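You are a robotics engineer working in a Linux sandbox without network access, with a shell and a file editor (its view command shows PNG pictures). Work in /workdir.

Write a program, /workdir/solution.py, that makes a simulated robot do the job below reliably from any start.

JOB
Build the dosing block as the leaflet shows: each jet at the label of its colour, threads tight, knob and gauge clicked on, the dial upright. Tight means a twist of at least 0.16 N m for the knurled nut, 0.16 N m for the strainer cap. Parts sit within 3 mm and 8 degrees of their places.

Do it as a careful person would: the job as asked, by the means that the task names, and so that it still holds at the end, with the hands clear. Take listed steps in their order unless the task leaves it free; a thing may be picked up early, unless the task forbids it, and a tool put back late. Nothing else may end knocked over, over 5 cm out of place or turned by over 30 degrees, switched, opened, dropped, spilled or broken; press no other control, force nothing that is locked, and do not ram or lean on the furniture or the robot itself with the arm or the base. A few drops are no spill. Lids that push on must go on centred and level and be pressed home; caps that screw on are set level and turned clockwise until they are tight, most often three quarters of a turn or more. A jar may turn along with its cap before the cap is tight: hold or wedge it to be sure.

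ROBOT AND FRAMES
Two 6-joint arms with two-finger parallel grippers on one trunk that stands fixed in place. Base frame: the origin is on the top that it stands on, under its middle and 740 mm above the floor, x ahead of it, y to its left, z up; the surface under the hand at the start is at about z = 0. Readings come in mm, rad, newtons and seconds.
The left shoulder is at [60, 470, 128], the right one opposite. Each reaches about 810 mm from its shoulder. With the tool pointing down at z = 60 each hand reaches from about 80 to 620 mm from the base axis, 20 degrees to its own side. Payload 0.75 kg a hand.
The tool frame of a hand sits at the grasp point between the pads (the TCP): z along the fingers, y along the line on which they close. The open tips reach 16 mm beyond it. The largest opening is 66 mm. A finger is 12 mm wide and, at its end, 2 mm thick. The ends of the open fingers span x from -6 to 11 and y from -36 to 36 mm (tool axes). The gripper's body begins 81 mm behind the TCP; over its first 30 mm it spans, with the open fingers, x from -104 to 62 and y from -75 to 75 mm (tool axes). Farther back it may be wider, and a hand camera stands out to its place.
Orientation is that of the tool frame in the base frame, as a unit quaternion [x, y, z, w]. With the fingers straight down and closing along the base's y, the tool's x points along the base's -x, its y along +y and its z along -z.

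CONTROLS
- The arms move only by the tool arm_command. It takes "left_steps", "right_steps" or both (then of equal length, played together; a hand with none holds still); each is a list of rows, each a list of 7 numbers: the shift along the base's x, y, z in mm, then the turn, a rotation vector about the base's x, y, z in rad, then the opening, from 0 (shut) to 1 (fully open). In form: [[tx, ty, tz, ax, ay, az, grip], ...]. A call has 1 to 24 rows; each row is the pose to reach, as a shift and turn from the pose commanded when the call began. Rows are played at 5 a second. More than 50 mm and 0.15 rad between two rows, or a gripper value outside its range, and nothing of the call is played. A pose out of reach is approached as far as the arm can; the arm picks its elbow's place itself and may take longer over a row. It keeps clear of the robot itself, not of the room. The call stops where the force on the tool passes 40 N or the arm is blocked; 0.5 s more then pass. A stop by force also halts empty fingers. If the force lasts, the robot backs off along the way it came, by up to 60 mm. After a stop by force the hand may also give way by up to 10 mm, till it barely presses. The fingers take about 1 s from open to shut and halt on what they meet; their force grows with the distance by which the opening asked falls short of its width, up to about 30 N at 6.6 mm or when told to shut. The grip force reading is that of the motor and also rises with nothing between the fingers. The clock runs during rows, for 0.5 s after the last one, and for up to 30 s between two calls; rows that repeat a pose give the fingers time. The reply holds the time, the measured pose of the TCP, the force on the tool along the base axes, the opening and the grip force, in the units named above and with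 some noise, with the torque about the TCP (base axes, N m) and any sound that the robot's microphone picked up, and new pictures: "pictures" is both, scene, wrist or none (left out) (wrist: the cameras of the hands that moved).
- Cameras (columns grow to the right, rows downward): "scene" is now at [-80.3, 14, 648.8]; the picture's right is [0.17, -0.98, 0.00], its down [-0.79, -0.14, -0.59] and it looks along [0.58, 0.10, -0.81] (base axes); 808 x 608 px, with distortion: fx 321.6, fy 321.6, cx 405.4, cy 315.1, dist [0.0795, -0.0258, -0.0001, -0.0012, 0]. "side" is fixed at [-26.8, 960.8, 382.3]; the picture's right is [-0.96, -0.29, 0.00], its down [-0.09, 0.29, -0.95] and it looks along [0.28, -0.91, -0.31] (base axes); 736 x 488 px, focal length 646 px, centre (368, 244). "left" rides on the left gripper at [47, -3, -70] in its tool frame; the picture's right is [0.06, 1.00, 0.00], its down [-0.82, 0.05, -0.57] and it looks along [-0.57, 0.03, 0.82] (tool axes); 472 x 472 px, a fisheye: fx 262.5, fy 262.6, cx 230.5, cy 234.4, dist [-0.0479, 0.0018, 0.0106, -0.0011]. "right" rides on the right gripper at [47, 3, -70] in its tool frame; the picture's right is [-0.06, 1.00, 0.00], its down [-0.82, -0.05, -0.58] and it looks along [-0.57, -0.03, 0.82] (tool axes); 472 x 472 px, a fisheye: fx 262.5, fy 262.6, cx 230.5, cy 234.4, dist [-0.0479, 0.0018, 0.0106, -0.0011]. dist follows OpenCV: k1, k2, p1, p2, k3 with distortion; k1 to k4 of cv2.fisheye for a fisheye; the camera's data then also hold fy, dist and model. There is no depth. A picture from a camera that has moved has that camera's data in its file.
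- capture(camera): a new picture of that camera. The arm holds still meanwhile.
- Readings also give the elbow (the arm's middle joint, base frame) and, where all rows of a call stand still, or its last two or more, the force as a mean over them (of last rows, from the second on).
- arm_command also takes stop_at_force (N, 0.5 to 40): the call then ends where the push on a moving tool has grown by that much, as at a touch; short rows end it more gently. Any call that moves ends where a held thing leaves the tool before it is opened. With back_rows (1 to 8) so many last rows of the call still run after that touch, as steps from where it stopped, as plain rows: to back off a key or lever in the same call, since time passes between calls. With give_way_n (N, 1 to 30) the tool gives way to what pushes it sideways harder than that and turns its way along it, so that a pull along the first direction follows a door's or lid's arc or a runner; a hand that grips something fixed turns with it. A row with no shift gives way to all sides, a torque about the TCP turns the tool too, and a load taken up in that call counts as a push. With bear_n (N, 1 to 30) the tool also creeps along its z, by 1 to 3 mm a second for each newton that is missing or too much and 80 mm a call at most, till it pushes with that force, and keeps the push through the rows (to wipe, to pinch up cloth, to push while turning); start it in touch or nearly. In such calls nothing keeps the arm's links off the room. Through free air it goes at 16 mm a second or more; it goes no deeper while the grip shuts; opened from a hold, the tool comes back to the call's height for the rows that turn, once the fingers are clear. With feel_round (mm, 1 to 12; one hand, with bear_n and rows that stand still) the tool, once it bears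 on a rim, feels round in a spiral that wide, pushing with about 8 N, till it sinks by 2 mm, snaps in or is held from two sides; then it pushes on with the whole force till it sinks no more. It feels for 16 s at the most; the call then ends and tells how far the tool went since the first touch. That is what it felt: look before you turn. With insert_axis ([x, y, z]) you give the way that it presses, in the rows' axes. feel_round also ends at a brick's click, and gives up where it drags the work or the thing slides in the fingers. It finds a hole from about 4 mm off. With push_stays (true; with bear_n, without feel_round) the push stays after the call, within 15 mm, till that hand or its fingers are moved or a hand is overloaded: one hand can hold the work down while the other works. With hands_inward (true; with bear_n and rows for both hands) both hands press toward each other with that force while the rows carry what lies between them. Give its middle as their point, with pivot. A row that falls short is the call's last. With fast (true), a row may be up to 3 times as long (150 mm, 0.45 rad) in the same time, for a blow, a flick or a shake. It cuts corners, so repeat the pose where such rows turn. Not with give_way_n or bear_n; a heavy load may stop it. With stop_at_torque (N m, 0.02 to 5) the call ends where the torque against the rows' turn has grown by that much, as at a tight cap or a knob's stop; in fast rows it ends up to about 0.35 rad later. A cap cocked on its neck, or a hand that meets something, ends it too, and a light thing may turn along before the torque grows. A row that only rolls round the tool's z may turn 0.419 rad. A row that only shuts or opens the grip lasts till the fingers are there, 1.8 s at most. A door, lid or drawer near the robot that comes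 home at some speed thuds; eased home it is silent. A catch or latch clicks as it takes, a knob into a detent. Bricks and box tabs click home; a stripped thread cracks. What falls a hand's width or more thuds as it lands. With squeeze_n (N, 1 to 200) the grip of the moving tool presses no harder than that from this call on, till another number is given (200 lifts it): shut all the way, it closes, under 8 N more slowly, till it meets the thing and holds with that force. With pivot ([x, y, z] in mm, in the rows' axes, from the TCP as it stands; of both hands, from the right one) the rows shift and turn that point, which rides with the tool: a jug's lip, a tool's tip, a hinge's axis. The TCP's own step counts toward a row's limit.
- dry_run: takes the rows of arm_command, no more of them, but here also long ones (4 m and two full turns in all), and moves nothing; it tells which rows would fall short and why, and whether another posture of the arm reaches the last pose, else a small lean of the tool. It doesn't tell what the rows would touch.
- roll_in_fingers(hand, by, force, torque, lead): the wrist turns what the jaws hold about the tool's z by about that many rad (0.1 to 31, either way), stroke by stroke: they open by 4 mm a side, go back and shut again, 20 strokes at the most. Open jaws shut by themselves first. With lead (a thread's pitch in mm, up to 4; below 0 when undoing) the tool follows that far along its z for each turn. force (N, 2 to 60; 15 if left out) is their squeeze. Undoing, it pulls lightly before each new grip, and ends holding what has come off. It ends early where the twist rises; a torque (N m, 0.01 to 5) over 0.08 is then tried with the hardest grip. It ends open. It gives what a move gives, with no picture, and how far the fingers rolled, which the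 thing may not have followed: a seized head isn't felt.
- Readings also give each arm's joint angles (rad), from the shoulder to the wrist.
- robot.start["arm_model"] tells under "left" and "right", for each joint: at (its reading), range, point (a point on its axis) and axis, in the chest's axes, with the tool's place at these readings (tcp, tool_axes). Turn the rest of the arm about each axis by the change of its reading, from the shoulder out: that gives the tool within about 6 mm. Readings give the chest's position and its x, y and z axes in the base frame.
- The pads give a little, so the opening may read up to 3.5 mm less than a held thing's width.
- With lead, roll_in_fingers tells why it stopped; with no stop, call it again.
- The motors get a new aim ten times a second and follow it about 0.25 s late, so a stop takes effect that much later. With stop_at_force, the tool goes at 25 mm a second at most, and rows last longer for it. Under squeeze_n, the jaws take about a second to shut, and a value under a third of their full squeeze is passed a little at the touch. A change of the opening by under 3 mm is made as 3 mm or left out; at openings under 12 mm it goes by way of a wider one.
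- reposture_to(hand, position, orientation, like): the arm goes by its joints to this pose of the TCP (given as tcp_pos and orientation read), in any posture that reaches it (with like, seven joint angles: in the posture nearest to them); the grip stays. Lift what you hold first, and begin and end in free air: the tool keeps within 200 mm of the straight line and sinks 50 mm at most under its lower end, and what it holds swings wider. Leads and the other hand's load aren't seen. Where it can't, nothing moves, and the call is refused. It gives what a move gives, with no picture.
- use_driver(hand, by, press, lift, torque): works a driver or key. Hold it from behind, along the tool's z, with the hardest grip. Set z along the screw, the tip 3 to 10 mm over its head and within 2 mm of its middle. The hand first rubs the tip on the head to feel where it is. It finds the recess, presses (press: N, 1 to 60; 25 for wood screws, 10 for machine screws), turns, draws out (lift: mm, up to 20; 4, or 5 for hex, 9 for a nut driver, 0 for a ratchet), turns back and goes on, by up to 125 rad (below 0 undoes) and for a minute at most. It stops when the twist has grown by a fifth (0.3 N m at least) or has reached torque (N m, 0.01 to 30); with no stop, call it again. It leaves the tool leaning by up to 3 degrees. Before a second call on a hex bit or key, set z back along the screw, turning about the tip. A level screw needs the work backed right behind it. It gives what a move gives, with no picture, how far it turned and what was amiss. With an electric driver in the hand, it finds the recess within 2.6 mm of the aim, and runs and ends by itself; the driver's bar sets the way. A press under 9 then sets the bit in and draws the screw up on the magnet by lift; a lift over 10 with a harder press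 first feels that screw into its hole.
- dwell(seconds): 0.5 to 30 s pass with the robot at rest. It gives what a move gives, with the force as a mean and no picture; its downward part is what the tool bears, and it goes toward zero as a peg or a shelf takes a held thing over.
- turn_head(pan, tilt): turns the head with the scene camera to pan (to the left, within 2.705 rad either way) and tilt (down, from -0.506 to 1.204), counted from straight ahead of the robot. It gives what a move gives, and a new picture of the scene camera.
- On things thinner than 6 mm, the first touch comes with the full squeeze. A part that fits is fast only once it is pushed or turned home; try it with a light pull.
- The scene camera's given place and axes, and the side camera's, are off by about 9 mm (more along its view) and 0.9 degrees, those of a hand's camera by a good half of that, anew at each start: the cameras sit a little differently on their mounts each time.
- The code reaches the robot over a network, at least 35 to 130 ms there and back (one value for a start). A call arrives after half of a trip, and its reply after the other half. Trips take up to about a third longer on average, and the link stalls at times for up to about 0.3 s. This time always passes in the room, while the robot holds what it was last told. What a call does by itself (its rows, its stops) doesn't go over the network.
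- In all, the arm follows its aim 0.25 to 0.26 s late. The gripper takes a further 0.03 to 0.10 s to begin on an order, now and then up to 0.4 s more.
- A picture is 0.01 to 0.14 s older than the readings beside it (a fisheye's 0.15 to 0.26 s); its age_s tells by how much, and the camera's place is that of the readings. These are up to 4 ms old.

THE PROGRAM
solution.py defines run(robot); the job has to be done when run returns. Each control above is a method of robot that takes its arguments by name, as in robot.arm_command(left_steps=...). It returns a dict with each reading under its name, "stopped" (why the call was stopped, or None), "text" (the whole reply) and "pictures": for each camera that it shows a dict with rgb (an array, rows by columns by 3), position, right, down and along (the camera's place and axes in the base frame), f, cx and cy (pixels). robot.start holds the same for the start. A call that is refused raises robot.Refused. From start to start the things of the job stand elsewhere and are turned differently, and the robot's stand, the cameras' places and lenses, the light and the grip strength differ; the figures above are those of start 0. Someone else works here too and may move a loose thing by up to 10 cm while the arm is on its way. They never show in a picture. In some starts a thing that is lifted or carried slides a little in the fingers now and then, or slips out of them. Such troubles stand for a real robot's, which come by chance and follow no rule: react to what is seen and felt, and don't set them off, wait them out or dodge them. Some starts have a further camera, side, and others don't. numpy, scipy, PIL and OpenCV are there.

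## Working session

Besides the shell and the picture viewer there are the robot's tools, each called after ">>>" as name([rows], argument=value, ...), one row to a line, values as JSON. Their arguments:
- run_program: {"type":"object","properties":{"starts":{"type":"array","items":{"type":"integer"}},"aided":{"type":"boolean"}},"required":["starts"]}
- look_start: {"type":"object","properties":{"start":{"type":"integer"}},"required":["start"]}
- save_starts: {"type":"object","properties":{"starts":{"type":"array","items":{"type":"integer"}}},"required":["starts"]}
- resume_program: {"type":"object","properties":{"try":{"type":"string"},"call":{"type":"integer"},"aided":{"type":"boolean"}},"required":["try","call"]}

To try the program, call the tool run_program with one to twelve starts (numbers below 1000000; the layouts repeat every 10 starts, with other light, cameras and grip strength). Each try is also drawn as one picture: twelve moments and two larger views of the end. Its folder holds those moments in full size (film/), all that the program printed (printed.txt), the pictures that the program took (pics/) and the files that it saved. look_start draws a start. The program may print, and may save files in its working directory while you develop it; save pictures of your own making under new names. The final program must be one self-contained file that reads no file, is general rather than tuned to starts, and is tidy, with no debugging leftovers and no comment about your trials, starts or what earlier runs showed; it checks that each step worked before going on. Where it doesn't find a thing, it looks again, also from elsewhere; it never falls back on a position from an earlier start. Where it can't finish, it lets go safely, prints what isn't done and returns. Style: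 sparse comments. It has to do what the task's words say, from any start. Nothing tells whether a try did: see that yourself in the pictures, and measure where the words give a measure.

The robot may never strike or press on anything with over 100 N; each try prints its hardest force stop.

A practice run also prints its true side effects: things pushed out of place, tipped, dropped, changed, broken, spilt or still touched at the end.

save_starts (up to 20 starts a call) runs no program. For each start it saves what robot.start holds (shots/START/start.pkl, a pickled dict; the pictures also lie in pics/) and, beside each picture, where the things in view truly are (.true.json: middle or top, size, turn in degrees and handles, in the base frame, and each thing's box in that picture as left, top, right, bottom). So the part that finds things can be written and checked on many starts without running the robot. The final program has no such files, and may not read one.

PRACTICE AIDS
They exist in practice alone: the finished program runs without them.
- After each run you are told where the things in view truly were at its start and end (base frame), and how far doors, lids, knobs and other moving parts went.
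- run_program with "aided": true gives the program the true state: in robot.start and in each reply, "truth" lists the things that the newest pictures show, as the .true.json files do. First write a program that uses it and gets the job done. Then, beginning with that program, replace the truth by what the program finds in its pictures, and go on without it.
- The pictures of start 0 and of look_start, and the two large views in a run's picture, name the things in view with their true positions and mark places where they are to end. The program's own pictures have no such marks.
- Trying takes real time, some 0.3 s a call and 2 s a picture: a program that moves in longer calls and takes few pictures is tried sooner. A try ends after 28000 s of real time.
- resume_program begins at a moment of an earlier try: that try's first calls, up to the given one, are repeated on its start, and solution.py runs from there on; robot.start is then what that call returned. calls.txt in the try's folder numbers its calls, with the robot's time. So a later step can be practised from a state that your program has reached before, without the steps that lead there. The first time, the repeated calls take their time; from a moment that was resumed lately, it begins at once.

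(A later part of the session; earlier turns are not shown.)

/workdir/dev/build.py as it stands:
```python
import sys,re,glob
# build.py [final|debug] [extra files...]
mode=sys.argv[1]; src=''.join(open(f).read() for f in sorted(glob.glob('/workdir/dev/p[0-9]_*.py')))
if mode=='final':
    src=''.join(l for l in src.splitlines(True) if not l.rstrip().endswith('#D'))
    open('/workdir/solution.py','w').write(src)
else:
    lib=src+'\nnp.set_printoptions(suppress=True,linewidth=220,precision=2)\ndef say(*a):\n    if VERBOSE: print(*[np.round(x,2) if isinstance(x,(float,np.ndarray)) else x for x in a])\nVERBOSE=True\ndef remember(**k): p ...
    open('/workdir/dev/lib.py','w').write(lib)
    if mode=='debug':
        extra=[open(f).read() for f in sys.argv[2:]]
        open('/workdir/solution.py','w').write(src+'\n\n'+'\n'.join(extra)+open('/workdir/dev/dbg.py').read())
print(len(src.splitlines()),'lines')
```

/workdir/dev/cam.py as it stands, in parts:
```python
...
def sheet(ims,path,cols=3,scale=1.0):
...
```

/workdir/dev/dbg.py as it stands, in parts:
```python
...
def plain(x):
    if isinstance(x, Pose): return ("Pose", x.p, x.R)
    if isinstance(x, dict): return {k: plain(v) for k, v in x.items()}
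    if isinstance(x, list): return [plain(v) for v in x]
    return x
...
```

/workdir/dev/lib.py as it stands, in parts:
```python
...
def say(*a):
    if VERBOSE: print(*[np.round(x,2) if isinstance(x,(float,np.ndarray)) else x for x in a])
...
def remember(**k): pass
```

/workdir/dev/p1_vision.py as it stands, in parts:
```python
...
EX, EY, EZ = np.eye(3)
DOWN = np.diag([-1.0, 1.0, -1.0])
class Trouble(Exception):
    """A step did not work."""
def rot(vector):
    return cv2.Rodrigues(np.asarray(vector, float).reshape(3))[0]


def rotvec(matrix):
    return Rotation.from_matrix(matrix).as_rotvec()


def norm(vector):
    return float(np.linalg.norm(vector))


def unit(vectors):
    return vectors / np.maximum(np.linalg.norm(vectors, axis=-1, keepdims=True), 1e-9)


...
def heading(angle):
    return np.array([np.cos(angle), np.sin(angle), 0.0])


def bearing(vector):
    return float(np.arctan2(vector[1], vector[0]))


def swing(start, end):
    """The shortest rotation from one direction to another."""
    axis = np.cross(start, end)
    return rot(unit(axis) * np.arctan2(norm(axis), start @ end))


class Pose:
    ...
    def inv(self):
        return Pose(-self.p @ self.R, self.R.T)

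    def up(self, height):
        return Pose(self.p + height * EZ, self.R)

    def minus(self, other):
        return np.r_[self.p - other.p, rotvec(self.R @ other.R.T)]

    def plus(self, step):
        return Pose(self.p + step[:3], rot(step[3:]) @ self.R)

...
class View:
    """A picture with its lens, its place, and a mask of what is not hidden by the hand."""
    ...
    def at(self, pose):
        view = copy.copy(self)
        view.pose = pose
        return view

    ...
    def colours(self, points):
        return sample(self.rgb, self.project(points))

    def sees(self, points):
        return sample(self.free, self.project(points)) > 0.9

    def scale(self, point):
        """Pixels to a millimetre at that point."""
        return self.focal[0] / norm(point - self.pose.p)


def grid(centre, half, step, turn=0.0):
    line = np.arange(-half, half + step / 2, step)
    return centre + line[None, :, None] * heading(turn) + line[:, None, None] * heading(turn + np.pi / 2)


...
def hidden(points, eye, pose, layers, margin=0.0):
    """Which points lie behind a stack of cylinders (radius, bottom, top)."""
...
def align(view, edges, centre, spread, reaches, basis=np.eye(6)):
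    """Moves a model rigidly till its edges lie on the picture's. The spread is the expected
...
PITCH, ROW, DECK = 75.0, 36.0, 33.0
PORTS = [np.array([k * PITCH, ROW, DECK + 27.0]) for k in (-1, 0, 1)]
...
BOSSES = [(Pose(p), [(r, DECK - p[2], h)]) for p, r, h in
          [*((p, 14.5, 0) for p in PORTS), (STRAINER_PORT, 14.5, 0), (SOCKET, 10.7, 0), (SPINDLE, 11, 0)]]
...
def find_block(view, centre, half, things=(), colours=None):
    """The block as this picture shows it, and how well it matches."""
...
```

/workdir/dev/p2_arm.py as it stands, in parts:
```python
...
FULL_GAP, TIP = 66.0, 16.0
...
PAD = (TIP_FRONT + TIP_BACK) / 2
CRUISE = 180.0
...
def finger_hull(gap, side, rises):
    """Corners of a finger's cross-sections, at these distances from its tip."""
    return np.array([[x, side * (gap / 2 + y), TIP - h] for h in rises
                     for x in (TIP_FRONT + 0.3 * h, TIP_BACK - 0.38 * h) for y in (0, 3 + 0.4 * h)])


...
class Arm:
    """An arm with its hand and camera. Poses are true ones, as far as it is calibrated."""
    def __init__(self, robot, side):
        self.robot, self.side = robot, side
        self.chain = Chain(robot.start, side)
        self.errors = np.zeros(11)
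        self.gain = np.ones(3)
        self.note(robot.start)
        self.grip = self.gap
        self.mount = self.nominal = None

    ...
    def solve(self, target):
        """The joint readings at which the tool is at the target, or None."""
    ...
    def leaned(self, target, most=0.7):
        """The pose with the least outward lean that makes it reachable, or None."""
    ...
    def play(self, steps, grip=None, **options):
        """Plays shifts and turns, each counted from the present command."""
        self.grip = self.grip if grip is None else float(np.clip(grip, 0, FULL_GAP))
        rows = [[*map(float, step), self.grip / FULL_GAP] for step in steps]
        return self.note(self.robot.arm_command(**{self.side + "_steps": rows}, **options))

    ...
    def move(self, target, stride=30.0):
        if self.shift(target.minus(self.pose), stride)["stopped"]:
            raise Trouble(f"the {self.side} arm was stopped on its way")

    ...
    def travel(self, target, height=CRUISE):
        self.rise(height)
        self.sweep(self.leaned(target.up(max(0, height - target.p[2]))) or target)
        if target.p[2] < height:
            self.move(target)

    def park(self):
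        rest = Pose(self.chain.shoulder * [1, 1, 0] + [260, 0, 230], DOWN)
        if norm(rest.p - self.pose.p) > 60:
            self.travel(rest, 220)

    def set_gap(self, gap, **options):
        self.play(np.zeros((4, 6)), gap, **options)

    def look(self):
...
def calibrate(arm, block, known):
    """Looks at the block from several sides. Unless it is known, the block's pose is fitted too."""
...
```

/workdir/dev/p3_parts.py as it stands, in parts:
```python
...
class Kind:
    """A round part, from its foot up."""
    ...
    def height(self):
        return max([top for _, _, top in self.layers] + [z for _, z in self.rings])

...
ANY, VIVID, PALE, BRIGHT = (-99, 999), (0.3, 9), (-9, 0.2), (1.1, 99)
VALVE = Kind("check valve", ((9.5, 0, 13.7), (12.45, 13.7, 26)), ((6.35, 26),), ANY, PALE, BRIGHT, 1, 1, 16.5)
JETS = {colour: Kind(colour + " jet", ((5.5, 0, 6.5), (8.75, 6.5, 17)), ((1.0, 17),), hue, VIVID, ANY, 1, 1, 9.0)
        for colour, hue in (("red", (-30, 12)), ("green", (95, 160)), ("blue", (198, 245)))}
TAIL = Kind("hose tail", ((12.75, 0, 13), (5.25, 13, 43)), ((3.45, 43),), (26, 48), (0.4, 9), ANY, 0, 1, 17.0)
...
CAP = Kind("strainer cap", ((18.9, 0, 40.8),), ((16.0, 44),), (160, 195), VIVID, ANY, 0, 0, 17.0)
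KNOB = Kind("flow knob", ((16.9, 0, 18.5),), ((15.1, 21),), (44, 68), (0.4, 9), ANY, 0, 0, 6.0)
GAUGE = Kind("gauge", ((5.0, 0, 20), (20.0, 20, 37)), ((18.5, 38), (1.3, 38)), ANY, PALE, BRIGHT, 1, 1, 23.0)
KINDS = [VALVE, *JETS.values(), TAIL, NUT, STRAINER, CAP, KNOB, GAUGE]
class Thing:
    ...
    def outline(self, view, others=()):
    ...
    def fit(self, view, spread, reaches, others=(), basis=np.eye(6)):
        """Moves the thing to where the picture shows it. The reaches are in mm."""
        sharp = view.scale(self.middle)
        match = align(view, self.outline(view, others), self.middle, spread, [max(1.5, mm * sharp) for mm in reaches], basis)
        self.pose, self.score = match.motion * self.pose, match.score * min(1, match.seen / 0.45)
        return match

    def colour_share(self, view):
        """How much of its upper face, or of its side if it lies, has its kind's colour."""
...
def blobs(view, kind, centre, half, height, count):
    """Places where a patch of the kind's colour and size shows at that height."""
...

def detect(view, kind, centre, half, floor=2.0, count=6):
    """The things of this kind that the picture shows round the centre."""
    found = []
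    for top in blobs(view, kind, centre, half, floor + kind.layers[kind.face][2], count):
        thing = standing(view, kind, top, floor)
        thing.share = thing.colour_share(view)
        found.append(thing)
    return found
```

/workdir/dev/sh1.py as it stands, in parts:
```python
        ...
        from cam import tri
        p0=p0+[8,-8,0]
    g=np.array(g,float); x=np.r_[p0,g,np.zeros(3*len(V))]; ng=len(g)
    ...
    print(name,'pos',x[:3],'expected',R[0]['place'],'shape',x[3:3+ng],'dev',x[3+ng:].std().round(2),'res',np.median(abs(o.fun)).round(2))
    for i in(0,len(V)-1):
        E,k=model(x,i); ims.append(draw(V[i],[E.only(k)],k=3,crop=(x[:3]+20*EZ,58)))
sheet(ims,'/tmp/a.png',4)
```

```bash
cd /workdir/dev; python - <<'E'
s=open('sh1.py').read()
a=s.index("M={"); b=s.index("ims=[]")
s=s[:a]+'''M={'flow knob':(lambda a,b,d,e:([(e,0,b-3),(a,b-3,b)],[(d,21)]),[16.8,18.5,15,16.3]),
'gauge':(lambda a,b,c,d:([(a,b,c)],[(d,38),(1.3,38)]),[20.5,20,37,19]),
}
'''+s[b:]
s=s.replace("p0=p0+[8,-8,0]","p0=np.array([126,-190,7.])").replace("for i in(0,len(V)-1):","for i in range(len(V)):").replace("x[:3]+20*EZ,58","x[:3]+28*EZ,58")
s+='''
G=grid(x[:3]+38*EZ,24,0.12); im=V[0].colours(G)[::-1].clip(0,255).astype('u1'); sheet([im],'/tmp/b.png',1)
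for v in V:
    a=np.radians(np.arange(0,360,.5)); 
    def ring(r0,r1): return np.mean([v.colours(x[:3]+38*EZ+r*np.c_[np.cos(a),np.sin(a),0*a]) for r in np.arange(r0,r1,.25)],0)
    c=ring(3,10); red=c[:,0]-c[:,1]; t=ring(15.5,17.5).mean(1)
    from scipy.signal import find_peaks
    print('needle',np.degrees(a[red.argmax()]),'ticks',np.degrees(a[find_peaks(-t,prominence=25)[0]]))
'''
open('sh2.py','w').write(s)
E
python sh2.py; python -c "
from cam import *
sheet(['/tmp/a.png','/tmp/b.png'],'/tmp/c.png',1)"
```

```text
flow knob pos [ 221.5  -141.74    3.14] expected [ 215.04 -140.81    4.07] shape [16.98 18.7  15.09 16.83] dev 0.16 res 0.29
gauge pos [ 131.38 -184.29   -1.34] expected [ 122.57 -198.07    0.12] shape [21.94 17.76 37.23 20.06] dev 0.17 res 0.25
needle 47.0 ticks [  2.5  24.5  46.5 147.5 170.  191.  212.5 233.5 255.  276.5 298.5 319.5 342. ]
needle 47.0 ticks [  3.5  25.   46.5 146.  168.5 190.5 212.  234.  256.  277.5 299.  320.5 342. ]
needle 50.0 ticks [  4.   26.   47.5 147.5 168.5 190.  232.5 253.  275.  297.  319.5 341.5]
needle 50.5 ticks [ 48.  144.  188.5 210.  232.5 255.  278.  300.5]
```

View /tmp/c.png

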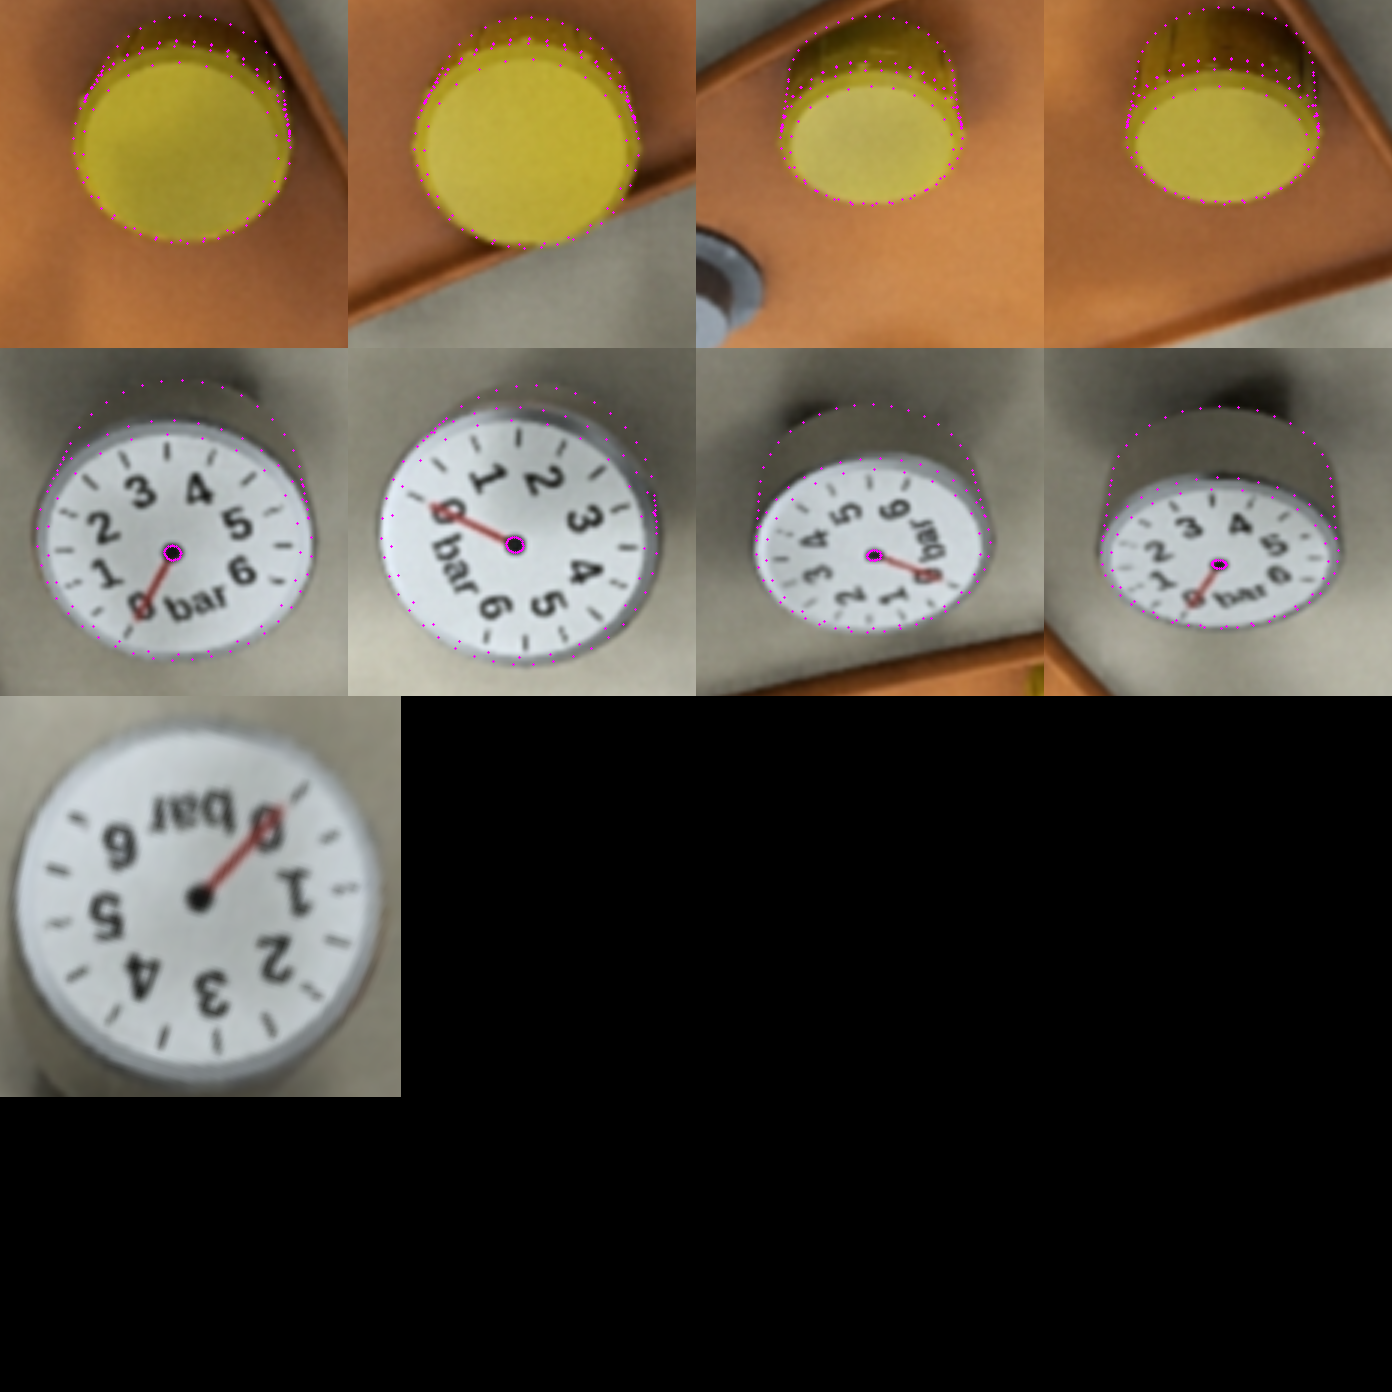

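```bash
cd /workdir/dev; python - <<'E'
s=open('p3_parts.py').read()
s=s.replace('''KNOB = Kind("flow knob", ((16.9, 0, 18.5),), ((15.1, 21),), (44, 68), (0.4, 9), ANY, 0, 0, 6.0)''','''KNOB = Kind("flow knob", ((16.9, 0, 18.6),), ((15.1, 21),), (44, 68), (0.4, 9), ANY, 0, 0, 7.0)''')
s=s.replace('''((5.0, 0, 20), (20.0, 20, 37)), ((18.5, 38), (1.3, 38)), ANY, PALE, BRIGHT, 1, 1, 23.0)''','''((4.8, 0, 17.8), (21.95, 17.8, 37.2)), ((20.05, 38), (1.3, 38)), ANY, PALE, BRIGHT, 1, 1, 21.0)''')
a=s.index('def detect(')
s=s[:a]+'''def detect(view, kind, centre, half, floor=2.0, fallen=False):
    """The things of this kind that the picture shows round the centre."""
    found = []
    radius, _, top = kind.layers[kind.face]
    for place in blobs(view, kind, centre, half, floor + (radius if fallen else top), 6):
        thing = (lying if fallen else standing)(view, kind, place, floor)
        if thing.score > (0.65 if fallen else 0.56) and thing.colour_share(view) > 0.45:
            found.append(thing)
    return found


def dial_top(view, gauge):
    """The direction in which the dial's top lies, from its red needle at zero."""
    turns = np.radians(np.arange(360))
    points = gauge.pose([[r * heading(turn) + GAUGE.height * EZ for turn in turns] for r in np.arange(3, 10, 0.5)])
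    red, green, _ = np.moveaxis(view.colours(points), -1, 0)
    redness = ((red - green) * view.sees(points)).mean(0)
    redness = (redness - np.median(redness) - 0.4 * (redness.max() - np.median(redness))).clip(0)
    needle = np.angle((redness * np.exp(1j * turns)).sum())
    return gauge.pose.R @ heading(needle - np.radians(130))
'''
open('p3_parts.py','w').write(s)
s=open('p2_arm.py').read()
s=s.replace('''    def set_gap(self''','''    def lower(self, target, point, push=6.0, stride=14.0):
        """Lowers the tool in shortening steps and steers the given point of it by the readings.
        Tells whether it touched something before it got there."""
        for _ in range(60):
            error = np.r_[target(point) - self.pose(point), target.minus(self.pose)[3:]]
            say("  lower", error * [1, 1, 1, 57.3, 57.3, 57.3], self.force, self.drag)  #D
            if error[2] > -0.7:
                break
            step = error * [0.7, 0.7, 0, 0.4, 0.4, 0.4]
            step[:3] -= np.cross(step[3:], self.pose.R @ point)
            step[2] = -np.clip(-0.55 * error[2], 1.2 if norm(error[:2]) < 0.8 else 0.6, stride)
            if self.play([step])["stopped"] or self.force[2] > self.drag + push:
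                return True
        return False

    def approach(self, target, point):
        """Comes down through free air, and notes the drag of the joints on the way."""
        forces = []
        while self.pose.p[2] > target.p[2] + 5 and len(forces) < 12:
            error = target.minus(self.pose)
            self.move(self.pose.plus(error * [0.9, 0.9, 0.65, 0.7, 0.7, 0.7]), 14)
            forces.append(self.force[2])
        self.drag = float(np.clip(max(forces[-2:], default=self.drag), 1, 9))
        return self.lower(target, point)

    def set_gap(self''')
s=s.replace('''        self.grip = self.gap
''','''        self.grip, self.drag = self.gap, 4.0
''')
open('p2_arm.py','w').write(s)
E
cat > p4_job.py <<'E'


# ---------------------------------------------------------------- the job

@dataclass
class Step:
    """A part and its place. Heights are those of its foot, in the block's frame."""
    kind: Kind
    site: np.ndarray
    entry: float       # where it would land on a rim if it were off centre
    seat: float
    clear: float       # top of what stands there before it
    fastening: str = "none"


def plan(colours):
    rim = PORTS[0][2]
    shoulder = rim + VALVE.height - VALVE.layers[0][2]
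    jet_seat = shoulder - JETS["red"].layers[0][2]
    jet_top, barb = jet_seat + JETS["red"].height, shoulder + TAIL.height
    return [*(Step(VALVE, port, rim, shoulder - VALVE.height, rim) for port in PORTS),
            *(Step(JETS[colour], port, shoulder, jet_seat, shoulder) for colour, port in zip(colours, PORTS)),
            *(Step(TAIL, port, jet_top, shoulder, jet_top) for port in PORTS)]


def hand_points(gap):
    """Points on the outside of the hand, in the tool's frame."""
    fingers = [finger_hull(gap, side, np.arange(0, 61, 6)) for side in (1, -1)]
    boxes = (((40, 62), (-18, 18), -72), ((-104, -40), (-25, 25), -88), ((-40, 40), (-75, 75), -81))
    faces = [[[x, y, z] for x in np.linspace(*xs, 5) for y in np.linspace(*ys, 7)] for xs, ys, z in boxes]
    return np.concatenate(fingers + faces)


def distance_to(points, pose, layers):
    local = pose.inv()(points)
    across = np.linalg.norm(local[..., :2], axis=-1)
    return np.min([np.hypot((across - radius).clip(0), np.maximum(bottom - local[..., 2], local[..., 2] - top).clip(0))
                   for radius, bottom, top in layers], 0)


def clutter(view, points):
    """How sharply the picture's colour changes at these points: a tray's rim or an unknown thing."""
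    around = points[..., None, :] + 1.2 * np.array([EX, -EX, EY, -EY])
    colours = view.colours(around)
    change = abs(colours[..., ::2, :] - colours[..., 1::2, :]).sum((-1, -2)) / (colours.sum(-1).mean(-1) + 60)
    return change * view.sees(around).all(-1)


class Job:
    def __init__(self, robot):
        self.robot = robot
        self.arms = [Arm(robot, "left"), Arm(robot, "right")]
        self.block, self.steps = None, []
        self.loose, self.done, self.views = [], [], []

    # ------------------------------------------------------------ what is where

    @property
    def fitted(self):
        return [Thing(step.kind, self.block.pose * pose) for step, pose in self.done]

    def use(self, arm):
        for other in self.arms:
            if other is not arm:
                other.park()
        return arm

    def prepare(self):
        score, self.block = find_block(View(self.robot.start["pictures"]["scene"]), np.array([300.0, 0, 0]), 260)
        for pan, tilt in ((0.0, 1.0), (0.5, 1.0), (-0.5, 1.0)):
            if score > 0.6:
                break
            for arm in self.arms:
                arm.park()
            picture = self.robot.turn_head(pan=pan, tilt=tilt)["pictures"]["scene"]
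            score, self.block = find_block(View(picture), np.array([300.0, 0, 0]), 350)
        if score <= 0.6:
            raise Trouble("the dosing block is not to be seen")
        self.steps = plan(self.block.colours)
        self.arms.sort(key=lambda arm: norm(arm.chain.shoulder - self.block.pose.p))
        for arm in self.arms:
            calibrate(self.use(arm), self.block, known=arm is not self.arms[0])
            self.survey(arm, 3)

    def over_block(self, point, margin=0.0):
        return bool((abs(self.block.pose.inv()(point)[:2]) < np.array([125, 78]) + margin).all())

    def observe(self, view, centre, half, kinds=KINDS, fallen=False):
        """Enters what the picture shows into the list of loose things."""
        found = [thing for kind in kinds for thing in detect(view, kind, centre, half, fallen=fallen)]
        fresh = []
        for thing in sorted(found, key=lambda thing: -thing.score):
            def apart(other):
                return norm((other.middle - thing.middle)[:2]) > 0.8 * (other.kind.radius + thing.kind.radius)

            if not self.over_block(thing.middle) and all(map(apart, fresh)):
                fresh.append(thing)
                self.loose = [*filter(apart, self.loose), thing]
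        return fresh

    def survey(self, arm, count):
        inward = -np.sign(arm.chain.shoulder[1])
        for turn, reach in ((0.6, 450), (0.8, 290), (0.1, 320), (0.1, 470), (1.1, 450), (-0.5, 380))[:count]:
            pose = Pose(arm.chain.shoulder * [1, 1, 0] + reach * heading(inward * turn) + 190 * EZ, rot(inward * turn * EZ) @ DOWN)
            arm.travel(arm.leaned(pose))
            self.views.append(arm.look())
            self.observe(self.views[-1], self.views[-1].pose.p * [1, 1, 0], 250)
        say("loose", [(t.kind.name, *t.pose.p.round().tolist()) for t in self.loose])  #D

    def see_block(self, view, held=()):
        things = [*self.fitted, *held]
        for reaches in ((4, 3, 2, 1.5), (2, 1.5, 1.5)):
            sharp = view.scale(self.block.pose(DECK * EZ))
            match = align(view, self.block.outline(view, things), view.pose.p * [1, 1, 0] + DECK * EZ,
                          (3, 3, 3, 0.01, 0.01, 0.02), [max(1.5, mm * sharp) for mm in reaches])
            say("block", match.score, match.seen, match.motion(view.pose.p * [1, 1, 0]) - view.pose.p * [1, 1, 0], rotvec(match.motion.R) * 57.3)  #D
            self.block.pose = match.motion * self.block.pose

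    def clearance(self, tool, gap, but=None):
        """The least distance between the hand and anything known."""
        points = tool(hand_points(gap))
        solids = [(thing.pose, thing.kind.layers) for thing in self.loose + self.fitted
                  if thing is not but and norm(thing.pose.p - tool.p) < 220]
        solids += [(self.block.pose * pose, layers) for pose, layers in BOSSES]
        solids += [(Pose(arm.chain.shoulder * [1, 1, 0]), [(85, 0, 200)]) for arm in self.arms]
        solids.append((Pose(), [(60, 0, 700)]))
        local = self.block.pose.inv()(points)
        body = np.linalg.norm((abs(local) - [113, 67, DECK]).clip(0), axis=1)
        return min(body.min(), *(distance_to(points, *solid).min() for solid in solids))

    # ------------------------------------------------------------ picking up

    def grasp_for(self, arm, thing, view=None):
        """The best tool pose to grip a standing thing in, or None."""
        kind, best = thing.kind, (np.inf, None)
        gap = kind.width + 14
        for yaw in bearing(-arm.pose.R[:, 0]) + np.arange(24) * np.pi / 12:
            R = rot(yaw * EZ) @ DOWN
            tool = Pose(thing.pose(kind.tips * EZ) - R @ [PAD, 0, TIP], R)
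            joints = arm.solve(tool)
            if joints is None:
                continue
            cost = 0.1 * abs(joints[5]) + 0.05 * abs(joints[5] - arm.joints[5]) + 0.4 * max(0, 9 - self.clearance(tool, gap, thing))
            if view is not None and tool.p[2] - TIP < 17:
                tips = tool([[PAD + x, side * y, 0] for x in (-5, 0, 5) for side in (1, -1)
                             for y in np.arange(kind.width / 2 + 1, gap / 2 + 5, 1.5)]) * [1, 1, 0] + 9 * EZ
                cost += 4 * np.mean(clutter(view, tips) * ~hidden(tips, view.pose.p, thing.pose, kind.layers, 2))
            best = min(best, (cost, tool), key=lambda entry: entry[0])
        return best[1]

    def inspect(self, arm, thing):
        """Looks at a loose thing from close above. Returns it as seen and its grasp, or Nones."""
        tool = self.grasp_for(arm, thing)
        for _ in range(4):
            arm.set_gap(FULL_GAP)
            hover = tool.up(thing.kind.height - thing.kind.tips + 32)
            arm.travel(arm.leaned(hover), hover.p[2] if norm((hover.p - arm.pose.p)[:2]) < 15 else CRUISE)
            view = arm.look()
            self.loose = [other for other in self.loose if other is not thing]
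            seen = [other for other in self.observe(view, thing.middle, 120) if other.kind is thing.kind]
            if not seen:
                break
            thing = min(seen, key=lambda other: norm(other.middle - thing.middle))
            thing.fit(view, (2, 2, 3, 0.03, 0.03, 1e-4), (1.5, 1, 0.7), self.loose)
            tool = self.grasp_for(arm, thing, view)
            say("seen", thing.kind.name, thing.pose.p, thing.pose.tilt * 57.3, thing.score)  #D
            remember(things=[(thing.kind.name, thing.pose)])  #D
            if tool is None:
                break
            if norm((tool.p - arm.pose.p)[:2]) < 12 and norm(tool.minus(arm.pose)[3:]) < 0.6:
                return thing, tool
        return None, None

    def pick(self, arm, thing, tool):
        """Grips and lifts the thing. Returns its pose in the hand, or None."""
        kind = thing.kind
        arm.set_gap(kind.width + 14)
        arm.approach(tool, np.array([PAD, 0, TIP]))
        held = arm.pose.inv() * thing.pose
        arm.set_gap(0)
        say("gripped", arm.gap, held.p)  #D
        self.loose.remove(thing)
        arm.move(arm.pose.up(45), 12)
        if -4.5 < arm.gap - kind.width < 2:
            return Pose([held.p[0], 0, held.p[2]], swing(held.axis, unit(held.axis * [1, 0, 1])) @ held.R)
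        arm.set_gap(FULL_GAP)
        return None

    # ------------------------------------------------------------ fitting

    def see_held(self, arm, view, kind, held):
        """The held thing's pose in the hand as the picture shows it, or None."""
        thing = Thing(kind, held)
        view = view.at(arm.mount)
        thing.fit(view, (2, 0.7, 2, 0.01, 0.05, 1e-4), (3, 2, 1.5, 1))
        thing.fit(view, (1, 0.5, 1.5, 0.01, 0.03, 1e-4), (1, 0.7, 0.5))
        say("held", thing.score, thing.pose.p, "moved", thing.pose.p - held.p, "axis", thing.pose.axis * 57.3)  #D
        return thing.pose if thing.score > 0.5 else None

    def target(self, step, height):
        """Where the part's foot has to be at that height."""
        below = [pose for done, pose in self.done if done.site is step.site]
        middle = below[-1](self.done[-1][0].kind.height * EZ) if below else step.site
        return self.block.pose([middle[0], middle[1], height])

    def tool_for(self, held, foot, yaw):
        R = rot(yaw * EZ) @ DOWN
        R = swing(R @ held.axis, self.block.pose.axis) @ R
        return Pose(foot - R @ held.p, R)

    def yaw_for(self, arm, step, held):
        """A turn of the hand from which its camera sees the block well."""
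        best = (np.inf, None)
        for yaw in np.arange(24) * np.pi / 12:
            tool = self.tool_for(held, self.target(step, step.seat), yaw)
            joints = arm.solve(tool)
            if joints is not None:
                eye = self.block.pose.inv()(tool(arm.mount.p))
                cost = norm(eye[:2] * [0.6, 1]) / 40 + max(0, abs(joints[5]) - 2.2) + 0.4 * max(0, 9 - self.clearance(tool.up(3), step.kind.width + 10) - 3)
                best = min(best, (cost, yaw), key=lambda entry: entry[0])
        return best[1]

    def place(self, arm, step, held):
        yaw = self.yaw_for(arm, step, held)
        arm.travel(arm.leaned(self.tool_for(held, self.target(step, step.clear + 22), yaw)))
        view = arm.look()
        held = self.see_held(arm, view, step.kind, held)
        self.see_block(view, [Thing(step.kind, arm.pose * held)])
        remember(things=[(step.kind.name, arm.pose * held)], block=self.block.pose)  #D
        arm.approach(self.tool_for(held, self.target(step, step.entry + 3), yaw), held.p)
        arm.lower(self.tool_for(held, self.target(step, step.entry - 3), yaw), held.p, stride=1.5)
        arm.lower(self.tool_for(held, self.target(step, step.seat - 3), yaw), held.p, stride=3)
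        foot = self.block.pose.inv()(arm.pose(held.p))
        say("foot", foot - [*step.site[:2], step.seat], "entry", foot[2] - step.entry)  #D
        if foot[2] > step.entry - 3:
            arm.play(np.zeros((4, 6)), bear_n=8, feel_round=3)
            say(arm.reply["text"][-400:])  #D
            foot = self.block.pose.inv()(arm.pose(held.p))
            say("foot", foot - [*step.site[:2], step.seat], "entry", foot[2] - step.entry)  #D
        arm.set_gap(step.kind.width + 12)
        arm.move(arm.pose.up(50), 12)
        arm.set_gap(FULL_GAP)
        view = arm.look()
        self.see_block(view)
        thing = Thing(step.kind, self.block.pose * Pose([*step.site[:2], step.seat]))
        thing.fit(view, (1.5, 1.5, 3, 0.03, 0.03, 1e-4), (3, 2, 1.5, 1, 0.7), self.fitted)
        local = self.block.pose.inv() * thing.pose
        say("PLACED", step.kind.name, thing.score, local.p - [*step.site[:2], step.seat], local.axis * 57.3)  #D
        remember(things=[(step.kind.name, thing.pose)], block=self.block.pose)  #D
        self.done.append((step, local))

    def work(self):
        self.prepare()
        for step in self.steps:
            arm = self.use(self.arms[0])
            thing = [thing for thing in self.loose if thing.kind is step.kind][0]
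            thing, tool = self.inspect(arm, thing)
            held = self.pick(arm, thing, tool)
            self.place(arm, step, held)
        arm.park()


def run(robot):
    Job(robot).work()
E
python - <<'E'
s=open('/workdir/dev/p4_job.py').read()
s=s.replace('''        below = [pose for done, pose in self.done if done.site is step.site]
        middle = below[-1](self.done[-1][0].kind.height * EZ) if below else step.site
''','''        tops = [pose(done.kind.height * EZ) for done, pose in self.done if done.site is step.site]
        middle = tops[-1] if tops else step.site
''')
open('/workdir/dev/p4_job.py','w').write(s)
E
python build.py debug
```

```text
1068 lines
```

>>> run_program(starts=[0], aided=true)

```text
start 0: the program crashed; ended at 494 s after 363 calls; force stops 0; side effects: none; picture: runs/011_start0/film.png
truly, at the start (base frame, mm): dosing block middle [315.0, 106.0, 30.0], turned -166.0 degrees; check valve middle [405.0, 417.0, 17.0], turned -90.0 degrees; green jet middle [330.0, 293.0, 13.0], turned -90.0 degrees; hose tail middle [223.0, 487.0, 22.0], turned 121.0 degrees; check valve middle [405.0, 355.0, 17.0], turned -90.0 degrees; blue jet middle [292.0, 442.0, 13.0], turned 66.0 degrees; hose tail middle [161.0, 328.0, 22.0], turned 124.0 degrees; check valve middle [405.0, 293.0, 17.0], turned -90.0 degrees; red jet middle [318.0, 372.0, 13.0], turned 178.0 degrees; hose tail middle [170.0, 262.0, 22.0], turned 39.0 degrees; mesh strainer middle [330.0, -115.0, 24.0], turned -90.0 degrees; knurled nut middle [405.0, -107.0, 23.0], turned -90.0 degrees; knurled nut middle [405.0, -175.0, 23.0], turned -90.0 degrees; knurled nut middle [405.0, -243.0, 23.0], turned -90.0 degrees; strainer cap middle [337.0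, -205.0, 26.0], turned -4.0 degrees; flow knob middle [227.0, -142.0, 15.0], turned 34.0 degrees
truly, at the end (base frame, mm): dosing block middle [315.0, 106.0, 30.0], turned -166.0 degrees; check valve middle [323.0, 71.0, 59.0], turned -151.0 degrees; green jet middle [396.0, 88.0, 74.0], turned -74.0 degrees; hose tail middle [251.0, 53.0, 94.0], turned -13.0 degrees; check valve middle [396.0, 88.0, 59.0], turned -104.0 degrees; blue jet middle [323.0, 71.0, 74.0], turned 59.0 degrees; hose tail middle [395.0, 89.0, 94.0], turned 154.0 degrees; check valve middle [251.0, 53.0, 59.0], turned 166.0 degrees; red jet middle [251.0, 53.0, 74.0], turned 73.0 degrees; hose tail middle [323.0, 71.0, 94.0], turned 25.0 degrees; mesh strainer middle [330.0, -115.0, 24.0], turned -90.0 degrees; knurled nut middle [405.0, -107.0, 23.0], turned -90.0 degrees; knurled nut middle [405.0, -175.0, 23.0], turned -90.0 degrees; knurled nut middle [405.0, -243.0, 23.0], turned -90.0 degrees; strainer cap middle [337.0, -205.0, 26.0], turned -4.0 degrees; flow knob middle [227.0, -142.0, 15.0], turned 34.0 degrees
0.98 [ 0.58 -0.01  0.32] [-0.17 -0.06 -0.01]
[327] block 0.89 0.98 [-0.01 -0.01  0.01] [-0.01 -0.02 -0.  ]
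[327] PLACED hose tail 0.75 [ 0.12 -0.08  0.32] [ 0.05  0.15 57.3 ]
[332] seen hose tail [211.3  488.32   0.87] 0.28 0.73
[336]   lower [-0.35  0.07 -2.39 -0.05  0.17  0.03] [ 0.8 -0.4  3.6] 3.6
[337]   lower [ 1.12  0.13 -0.67 -0.03 -0.39  0.04] [-0.4 -0.6  0.3] 3.6
[338] gripped 10.6 [ 1.83  0.05 33.66]
[343] held 0.85 [ 1.67  0.15 35.12] moved [-0.16  0.15  1.46] axis [ -0.19  -0.31 -57.3 ]
[343] block 0.81 0.57 [-0.33 -0.19 -0.7 ] [-0.17 -0.   -0.09]
[343] block 0.82 0.57 [ 0.03 -0.04  0.01] [-0.11 -0.02  0.02]
[345]   lower [ 0.87 -0.66  1.38 -0.22  0.32  0.06] [ 3.9 -8.3  0.9] 1.3
[345]   lower [ 0.87 -0.71 -4.62 -0.22  0.32  0.06] [ 3.9 -8.3  0.9] 1.3
[346]   lower [-0.38 -0.38 -4.57  0.04  0.3   0.06] [ 1.6 -3.8  0.7] 1.3
[347]   lower [ 0.66 -0.42 -3.87  0.14  0.09 -0.08] [ 4.  -7.   0.3] 1.3
[348]   lower [ 0.39  0.19 -3.83  0.28  0.03 -0.08] [ 2.7 -4.7  1. ] 1.3
[349]   lower [-0.49 -0.46 -3.35  0.28  0.02 -0.08] [-0.9  1.1 -0.1] 1.3
[350]   lower [-0.49 -0.46 -3.25  0.28  0.02 -0.08] [-1.2  0.6  1. ] 1.3
[351]   lower [-0.67  0.27 -3.21  0.35  0.18 -0.08] [ 0.6 -2.   2.2] 1.3
[352]   lower [-0.48 -0.44 -1.73  0.35  0.17 -0.08] [-0.5  1.6  0.4] 1.3
[353]   lower [-0.13 -0.71  0.4   0.07 -0.07 -0.08] [-2.   5.8 -0.2] 1.3
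[353]   lower [ -0.13  -0.8  -10.1    0.07  -0.07  -0.08] [-2.   5.8 -0.2] 1.3
[354]   lower [-0.34  0.35 -9.15  0.18 -0.03  0.03] [0.  0.8 1.5] 1.3
[355]   lower [-0.54  0.9  -6.82  0.28  0.02 -0.07] [ 1.6 -0.3  3.1] 1.3
[356]   lower [-0.44  0.07 -3.17  0.03  0.03 -0.06] [-0.3 -0.2  3.7] 1.3
[357] foot [-0.67  1.41  0.05] entry -10.45
[361] block 0.82 0.58 [ 0.11 -0.03  0.45] [ 0.08 -0.03  0.  ]
[361] block 0.81 0.58 [0.02 0.03 0.03] [0.04 0.02 0.01]
[361] PLACED hose tail 0.68 [-0.86  0.7   1.56] [-0.28 -0.05 57.3 ]
Traceback (most recent call last):
  File "solution.py", line 1107, in run
    pickle.dump(plain(LOG), open("log.pkl", "wb")); print("calls", NCALL[0], "real", round(time.time() - t), "cpu", round(time.process_time()), "sim", LOG[-1].get("time_s"))
    ~~~~~~~~~~~^^^^^^^^^^^^^^^^^^^^^^^^^^^^^^^^^^^
_pickle.PicklingError: Can't pickle <class '<run_path>.Pose'>: import of module '<run_path>' failed
```

```bash
cd /workdir; grep -v "lower\|fit \|calibration\|\] block" runs/011*/printed.txt | cut -c1-170 | head -64; sed -i 's/if isinstance(x, list): return \[plain(v) for v in x\]/if isinstance(x, (list, tuple)): return [plain(v) for v in x]/' dev/dbg.py
```

```text
[20] fingers 1.0 [ 0.25  0.03 -1.1   0.12  0.08 -0.08]
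[27] loose [('hose tail', 150.0, 329.0, 1.0), ('hose tail', 159.0, 263.0, 1.0), ('green jet', 319.0, 294.0, 2.0), ('red jet', 306.0, 373.0, 3.0), ('blue jet', 280.0, 443.
[48] fingers 1.0 [-0.22  0.03 -1.47  0.09 -0.03  0.1 ]
[55] loose [('hose tail', 150.0, 329.0, 1.0), ('hose tail', 159.0, 263.0, 1.0), ('green jet', 319.0, 294.0, 2.0), ('red jet', 306.0, 373.0, 3.0), ('blue jet', 280.0, 443.
[61] seen check valve [393.82 356.92   3.59] 0.79 0.99
[67] gripped 24.1 [ 1.13 -0.13 32.56]
[72] held 0.73 [ 1.12  0.07 33.03] moved [-0.01  0.07  0.47] axis [  0.29  -0.01 -57.3 ]
[85] foot [-0.1   0.64 -0.31] entry -14.01
[89] PLACED check valve 0.9 [0.02 0.67 0.24] [ 0.19 -0.31 57.3 ]
[94] seen check valve [393.31 419.01   5.07] 0.86 0.96
[101] gripped 24.1 [ 3.5   0.94 32.03]
[106] held 0.77 [ 3.23  0.05 33.67] moved [-0.27  0.05  1.63] axis [ -0.05  -0.31 -57.3 ]
[120] foot [-0.04  0.5  -0.35] entry -14.05
[124] PLACED check valve 0.94 [-0.28  0.58  0.15] [ 0.11 -0.78 57.29]
[129] seen check valve [393.92 294.66   4.19] 0.51 0.91
[135] gripped 23.8 [ 3.1  -0.14 32.92]
[140] held 0.63 [ 2.68 -0.1  33.37] moved [-0.42 -0.1   0.45] axis [  0.47   0.16 -57.3 ]
[153] foot [0.15 0.59 0.08] entry -13.62
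[157] PLACED check valve 0.97 [0.07 0.63 0.7 ] [-0.18 -0.16 57.3 ]
[162] seen green jet [319.   294.47   3.  ] 0.82 0.89
[169] gripped 16.8 [ 3.7   0.41 25.54]
[174] held 0.88 [ 2.05  0.05 24.44] moved [-1.65  0.05 -1.1 ] axis [  2.78   0.02 -57.23]
[187] foot [-0.45  0.92  0.05] entry -6.45
[191] PLACED green jet 0.95 [ 0.46 -0.27  1.13] [ 0.28 -0.43 57.3 ]
[196] seen blue jet [280.52 443.42   4.3 ] 2.44 0.93
[199] seen blue jet [280.73 443.68   4.86] 2.31 0.95
[205] gripped 16.5 [ 2.25  0.56 24.71]
[210] held 0.88 [ 1.01  0.05 25.76] moved [-1.24  0.05  1.06] axis [  3.15  -0.01 -57.21]
[220] foot [-0.61  1.81 -0.11] entry -6.61
[224] PLACED blue jet 0.76 [-0.04 -0.28  0.96] [ 0.08  0.17 57.3 ]
[229] seen red jet [306.65 373.52   4.67] 1.15 0.95
[235] gripped 16.5 [ 2.82  0.22 24.97]
[240] held 0.94 [ 2.52  0.01 30.54] moved [-0.3   0.01  5.57] axis [ -3.48   0.11 -57.19]
[251] foot [-0.03  1.56 -1.12] entry -7.62
[255] PLACED red jet 0.79 [-0.43  0.82  0.09] [ 0.26  0.42 57.3 ]
[260] seen hose tail [150.67 328.62   1.36] 0.25 0.76
[267] gripped 10.6 [ 3.65  0.01 32.2 ]
[272] held 0.77 [ 2.78 -0.07 33.7 ] moved [-0.86 -0.07  1.5 ] axis [ -0.46   0.16 -57.3 ]
[287] foot [ 0.19 -0.59 -0.5 ] entry -11.0
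[291] PLACED hose tail 0.74 [ 0.93 -0.95  1.4 ] [ 0.05 -0.33 57.3 ]
[296] seen hose tail [159.02 262.5    1.41] 0.25 0.82
[303] gripped 10.6 [ 2.83 -1.   33.02]
[308] held 0.8 [ 3.2  -0.05 33.64] moved [ 0.37 -0.05  0.62] axis [ -0.     0.15 -57.3 ]
[323] foot [-0.07  0.52  0.34] entry -10.16
[327] PLACED hose tail 0.75 [ 0.12 -0.08  0.32] [ 0.05  0.15 57.3 ]
[332] seen hose tail [211.3  488.32   0.87] 0.28 0.73
[338] gripped 10.6 [ 1.83  0.05 33.66]
[343] held 0.85 [ 1.67  0.15 35.12] moved [-0.16  0.15  1.46] axis [ -0.19  -0.31 -57.3 ]
[357] foot [-0.67  1.41  0.05] entry -10.45
[361] PLACED hose tail 0.68 [-0.86  0.7   1.56] [-0.28 -0.05 57.3 ]
Traceback (most recent call last):
  File "solution.py", line 1107, in run
    pickle.dump(plain(LOG), open("log.pkl", "wb")); print("calls", NCALL[0], "real", round(time.time() - t), "cpu", round(time.process_time()), "sim", LOG[-1].get("time_s
    ~~~~~~~~~~~^^^^^^^^^^^^^^^^^^^^^^^^^^^^^^^^^^^
_pickle.PicklingError: Can't pickle <class '<run_path>.Pose'>: import of module '<run_path>' failed
```

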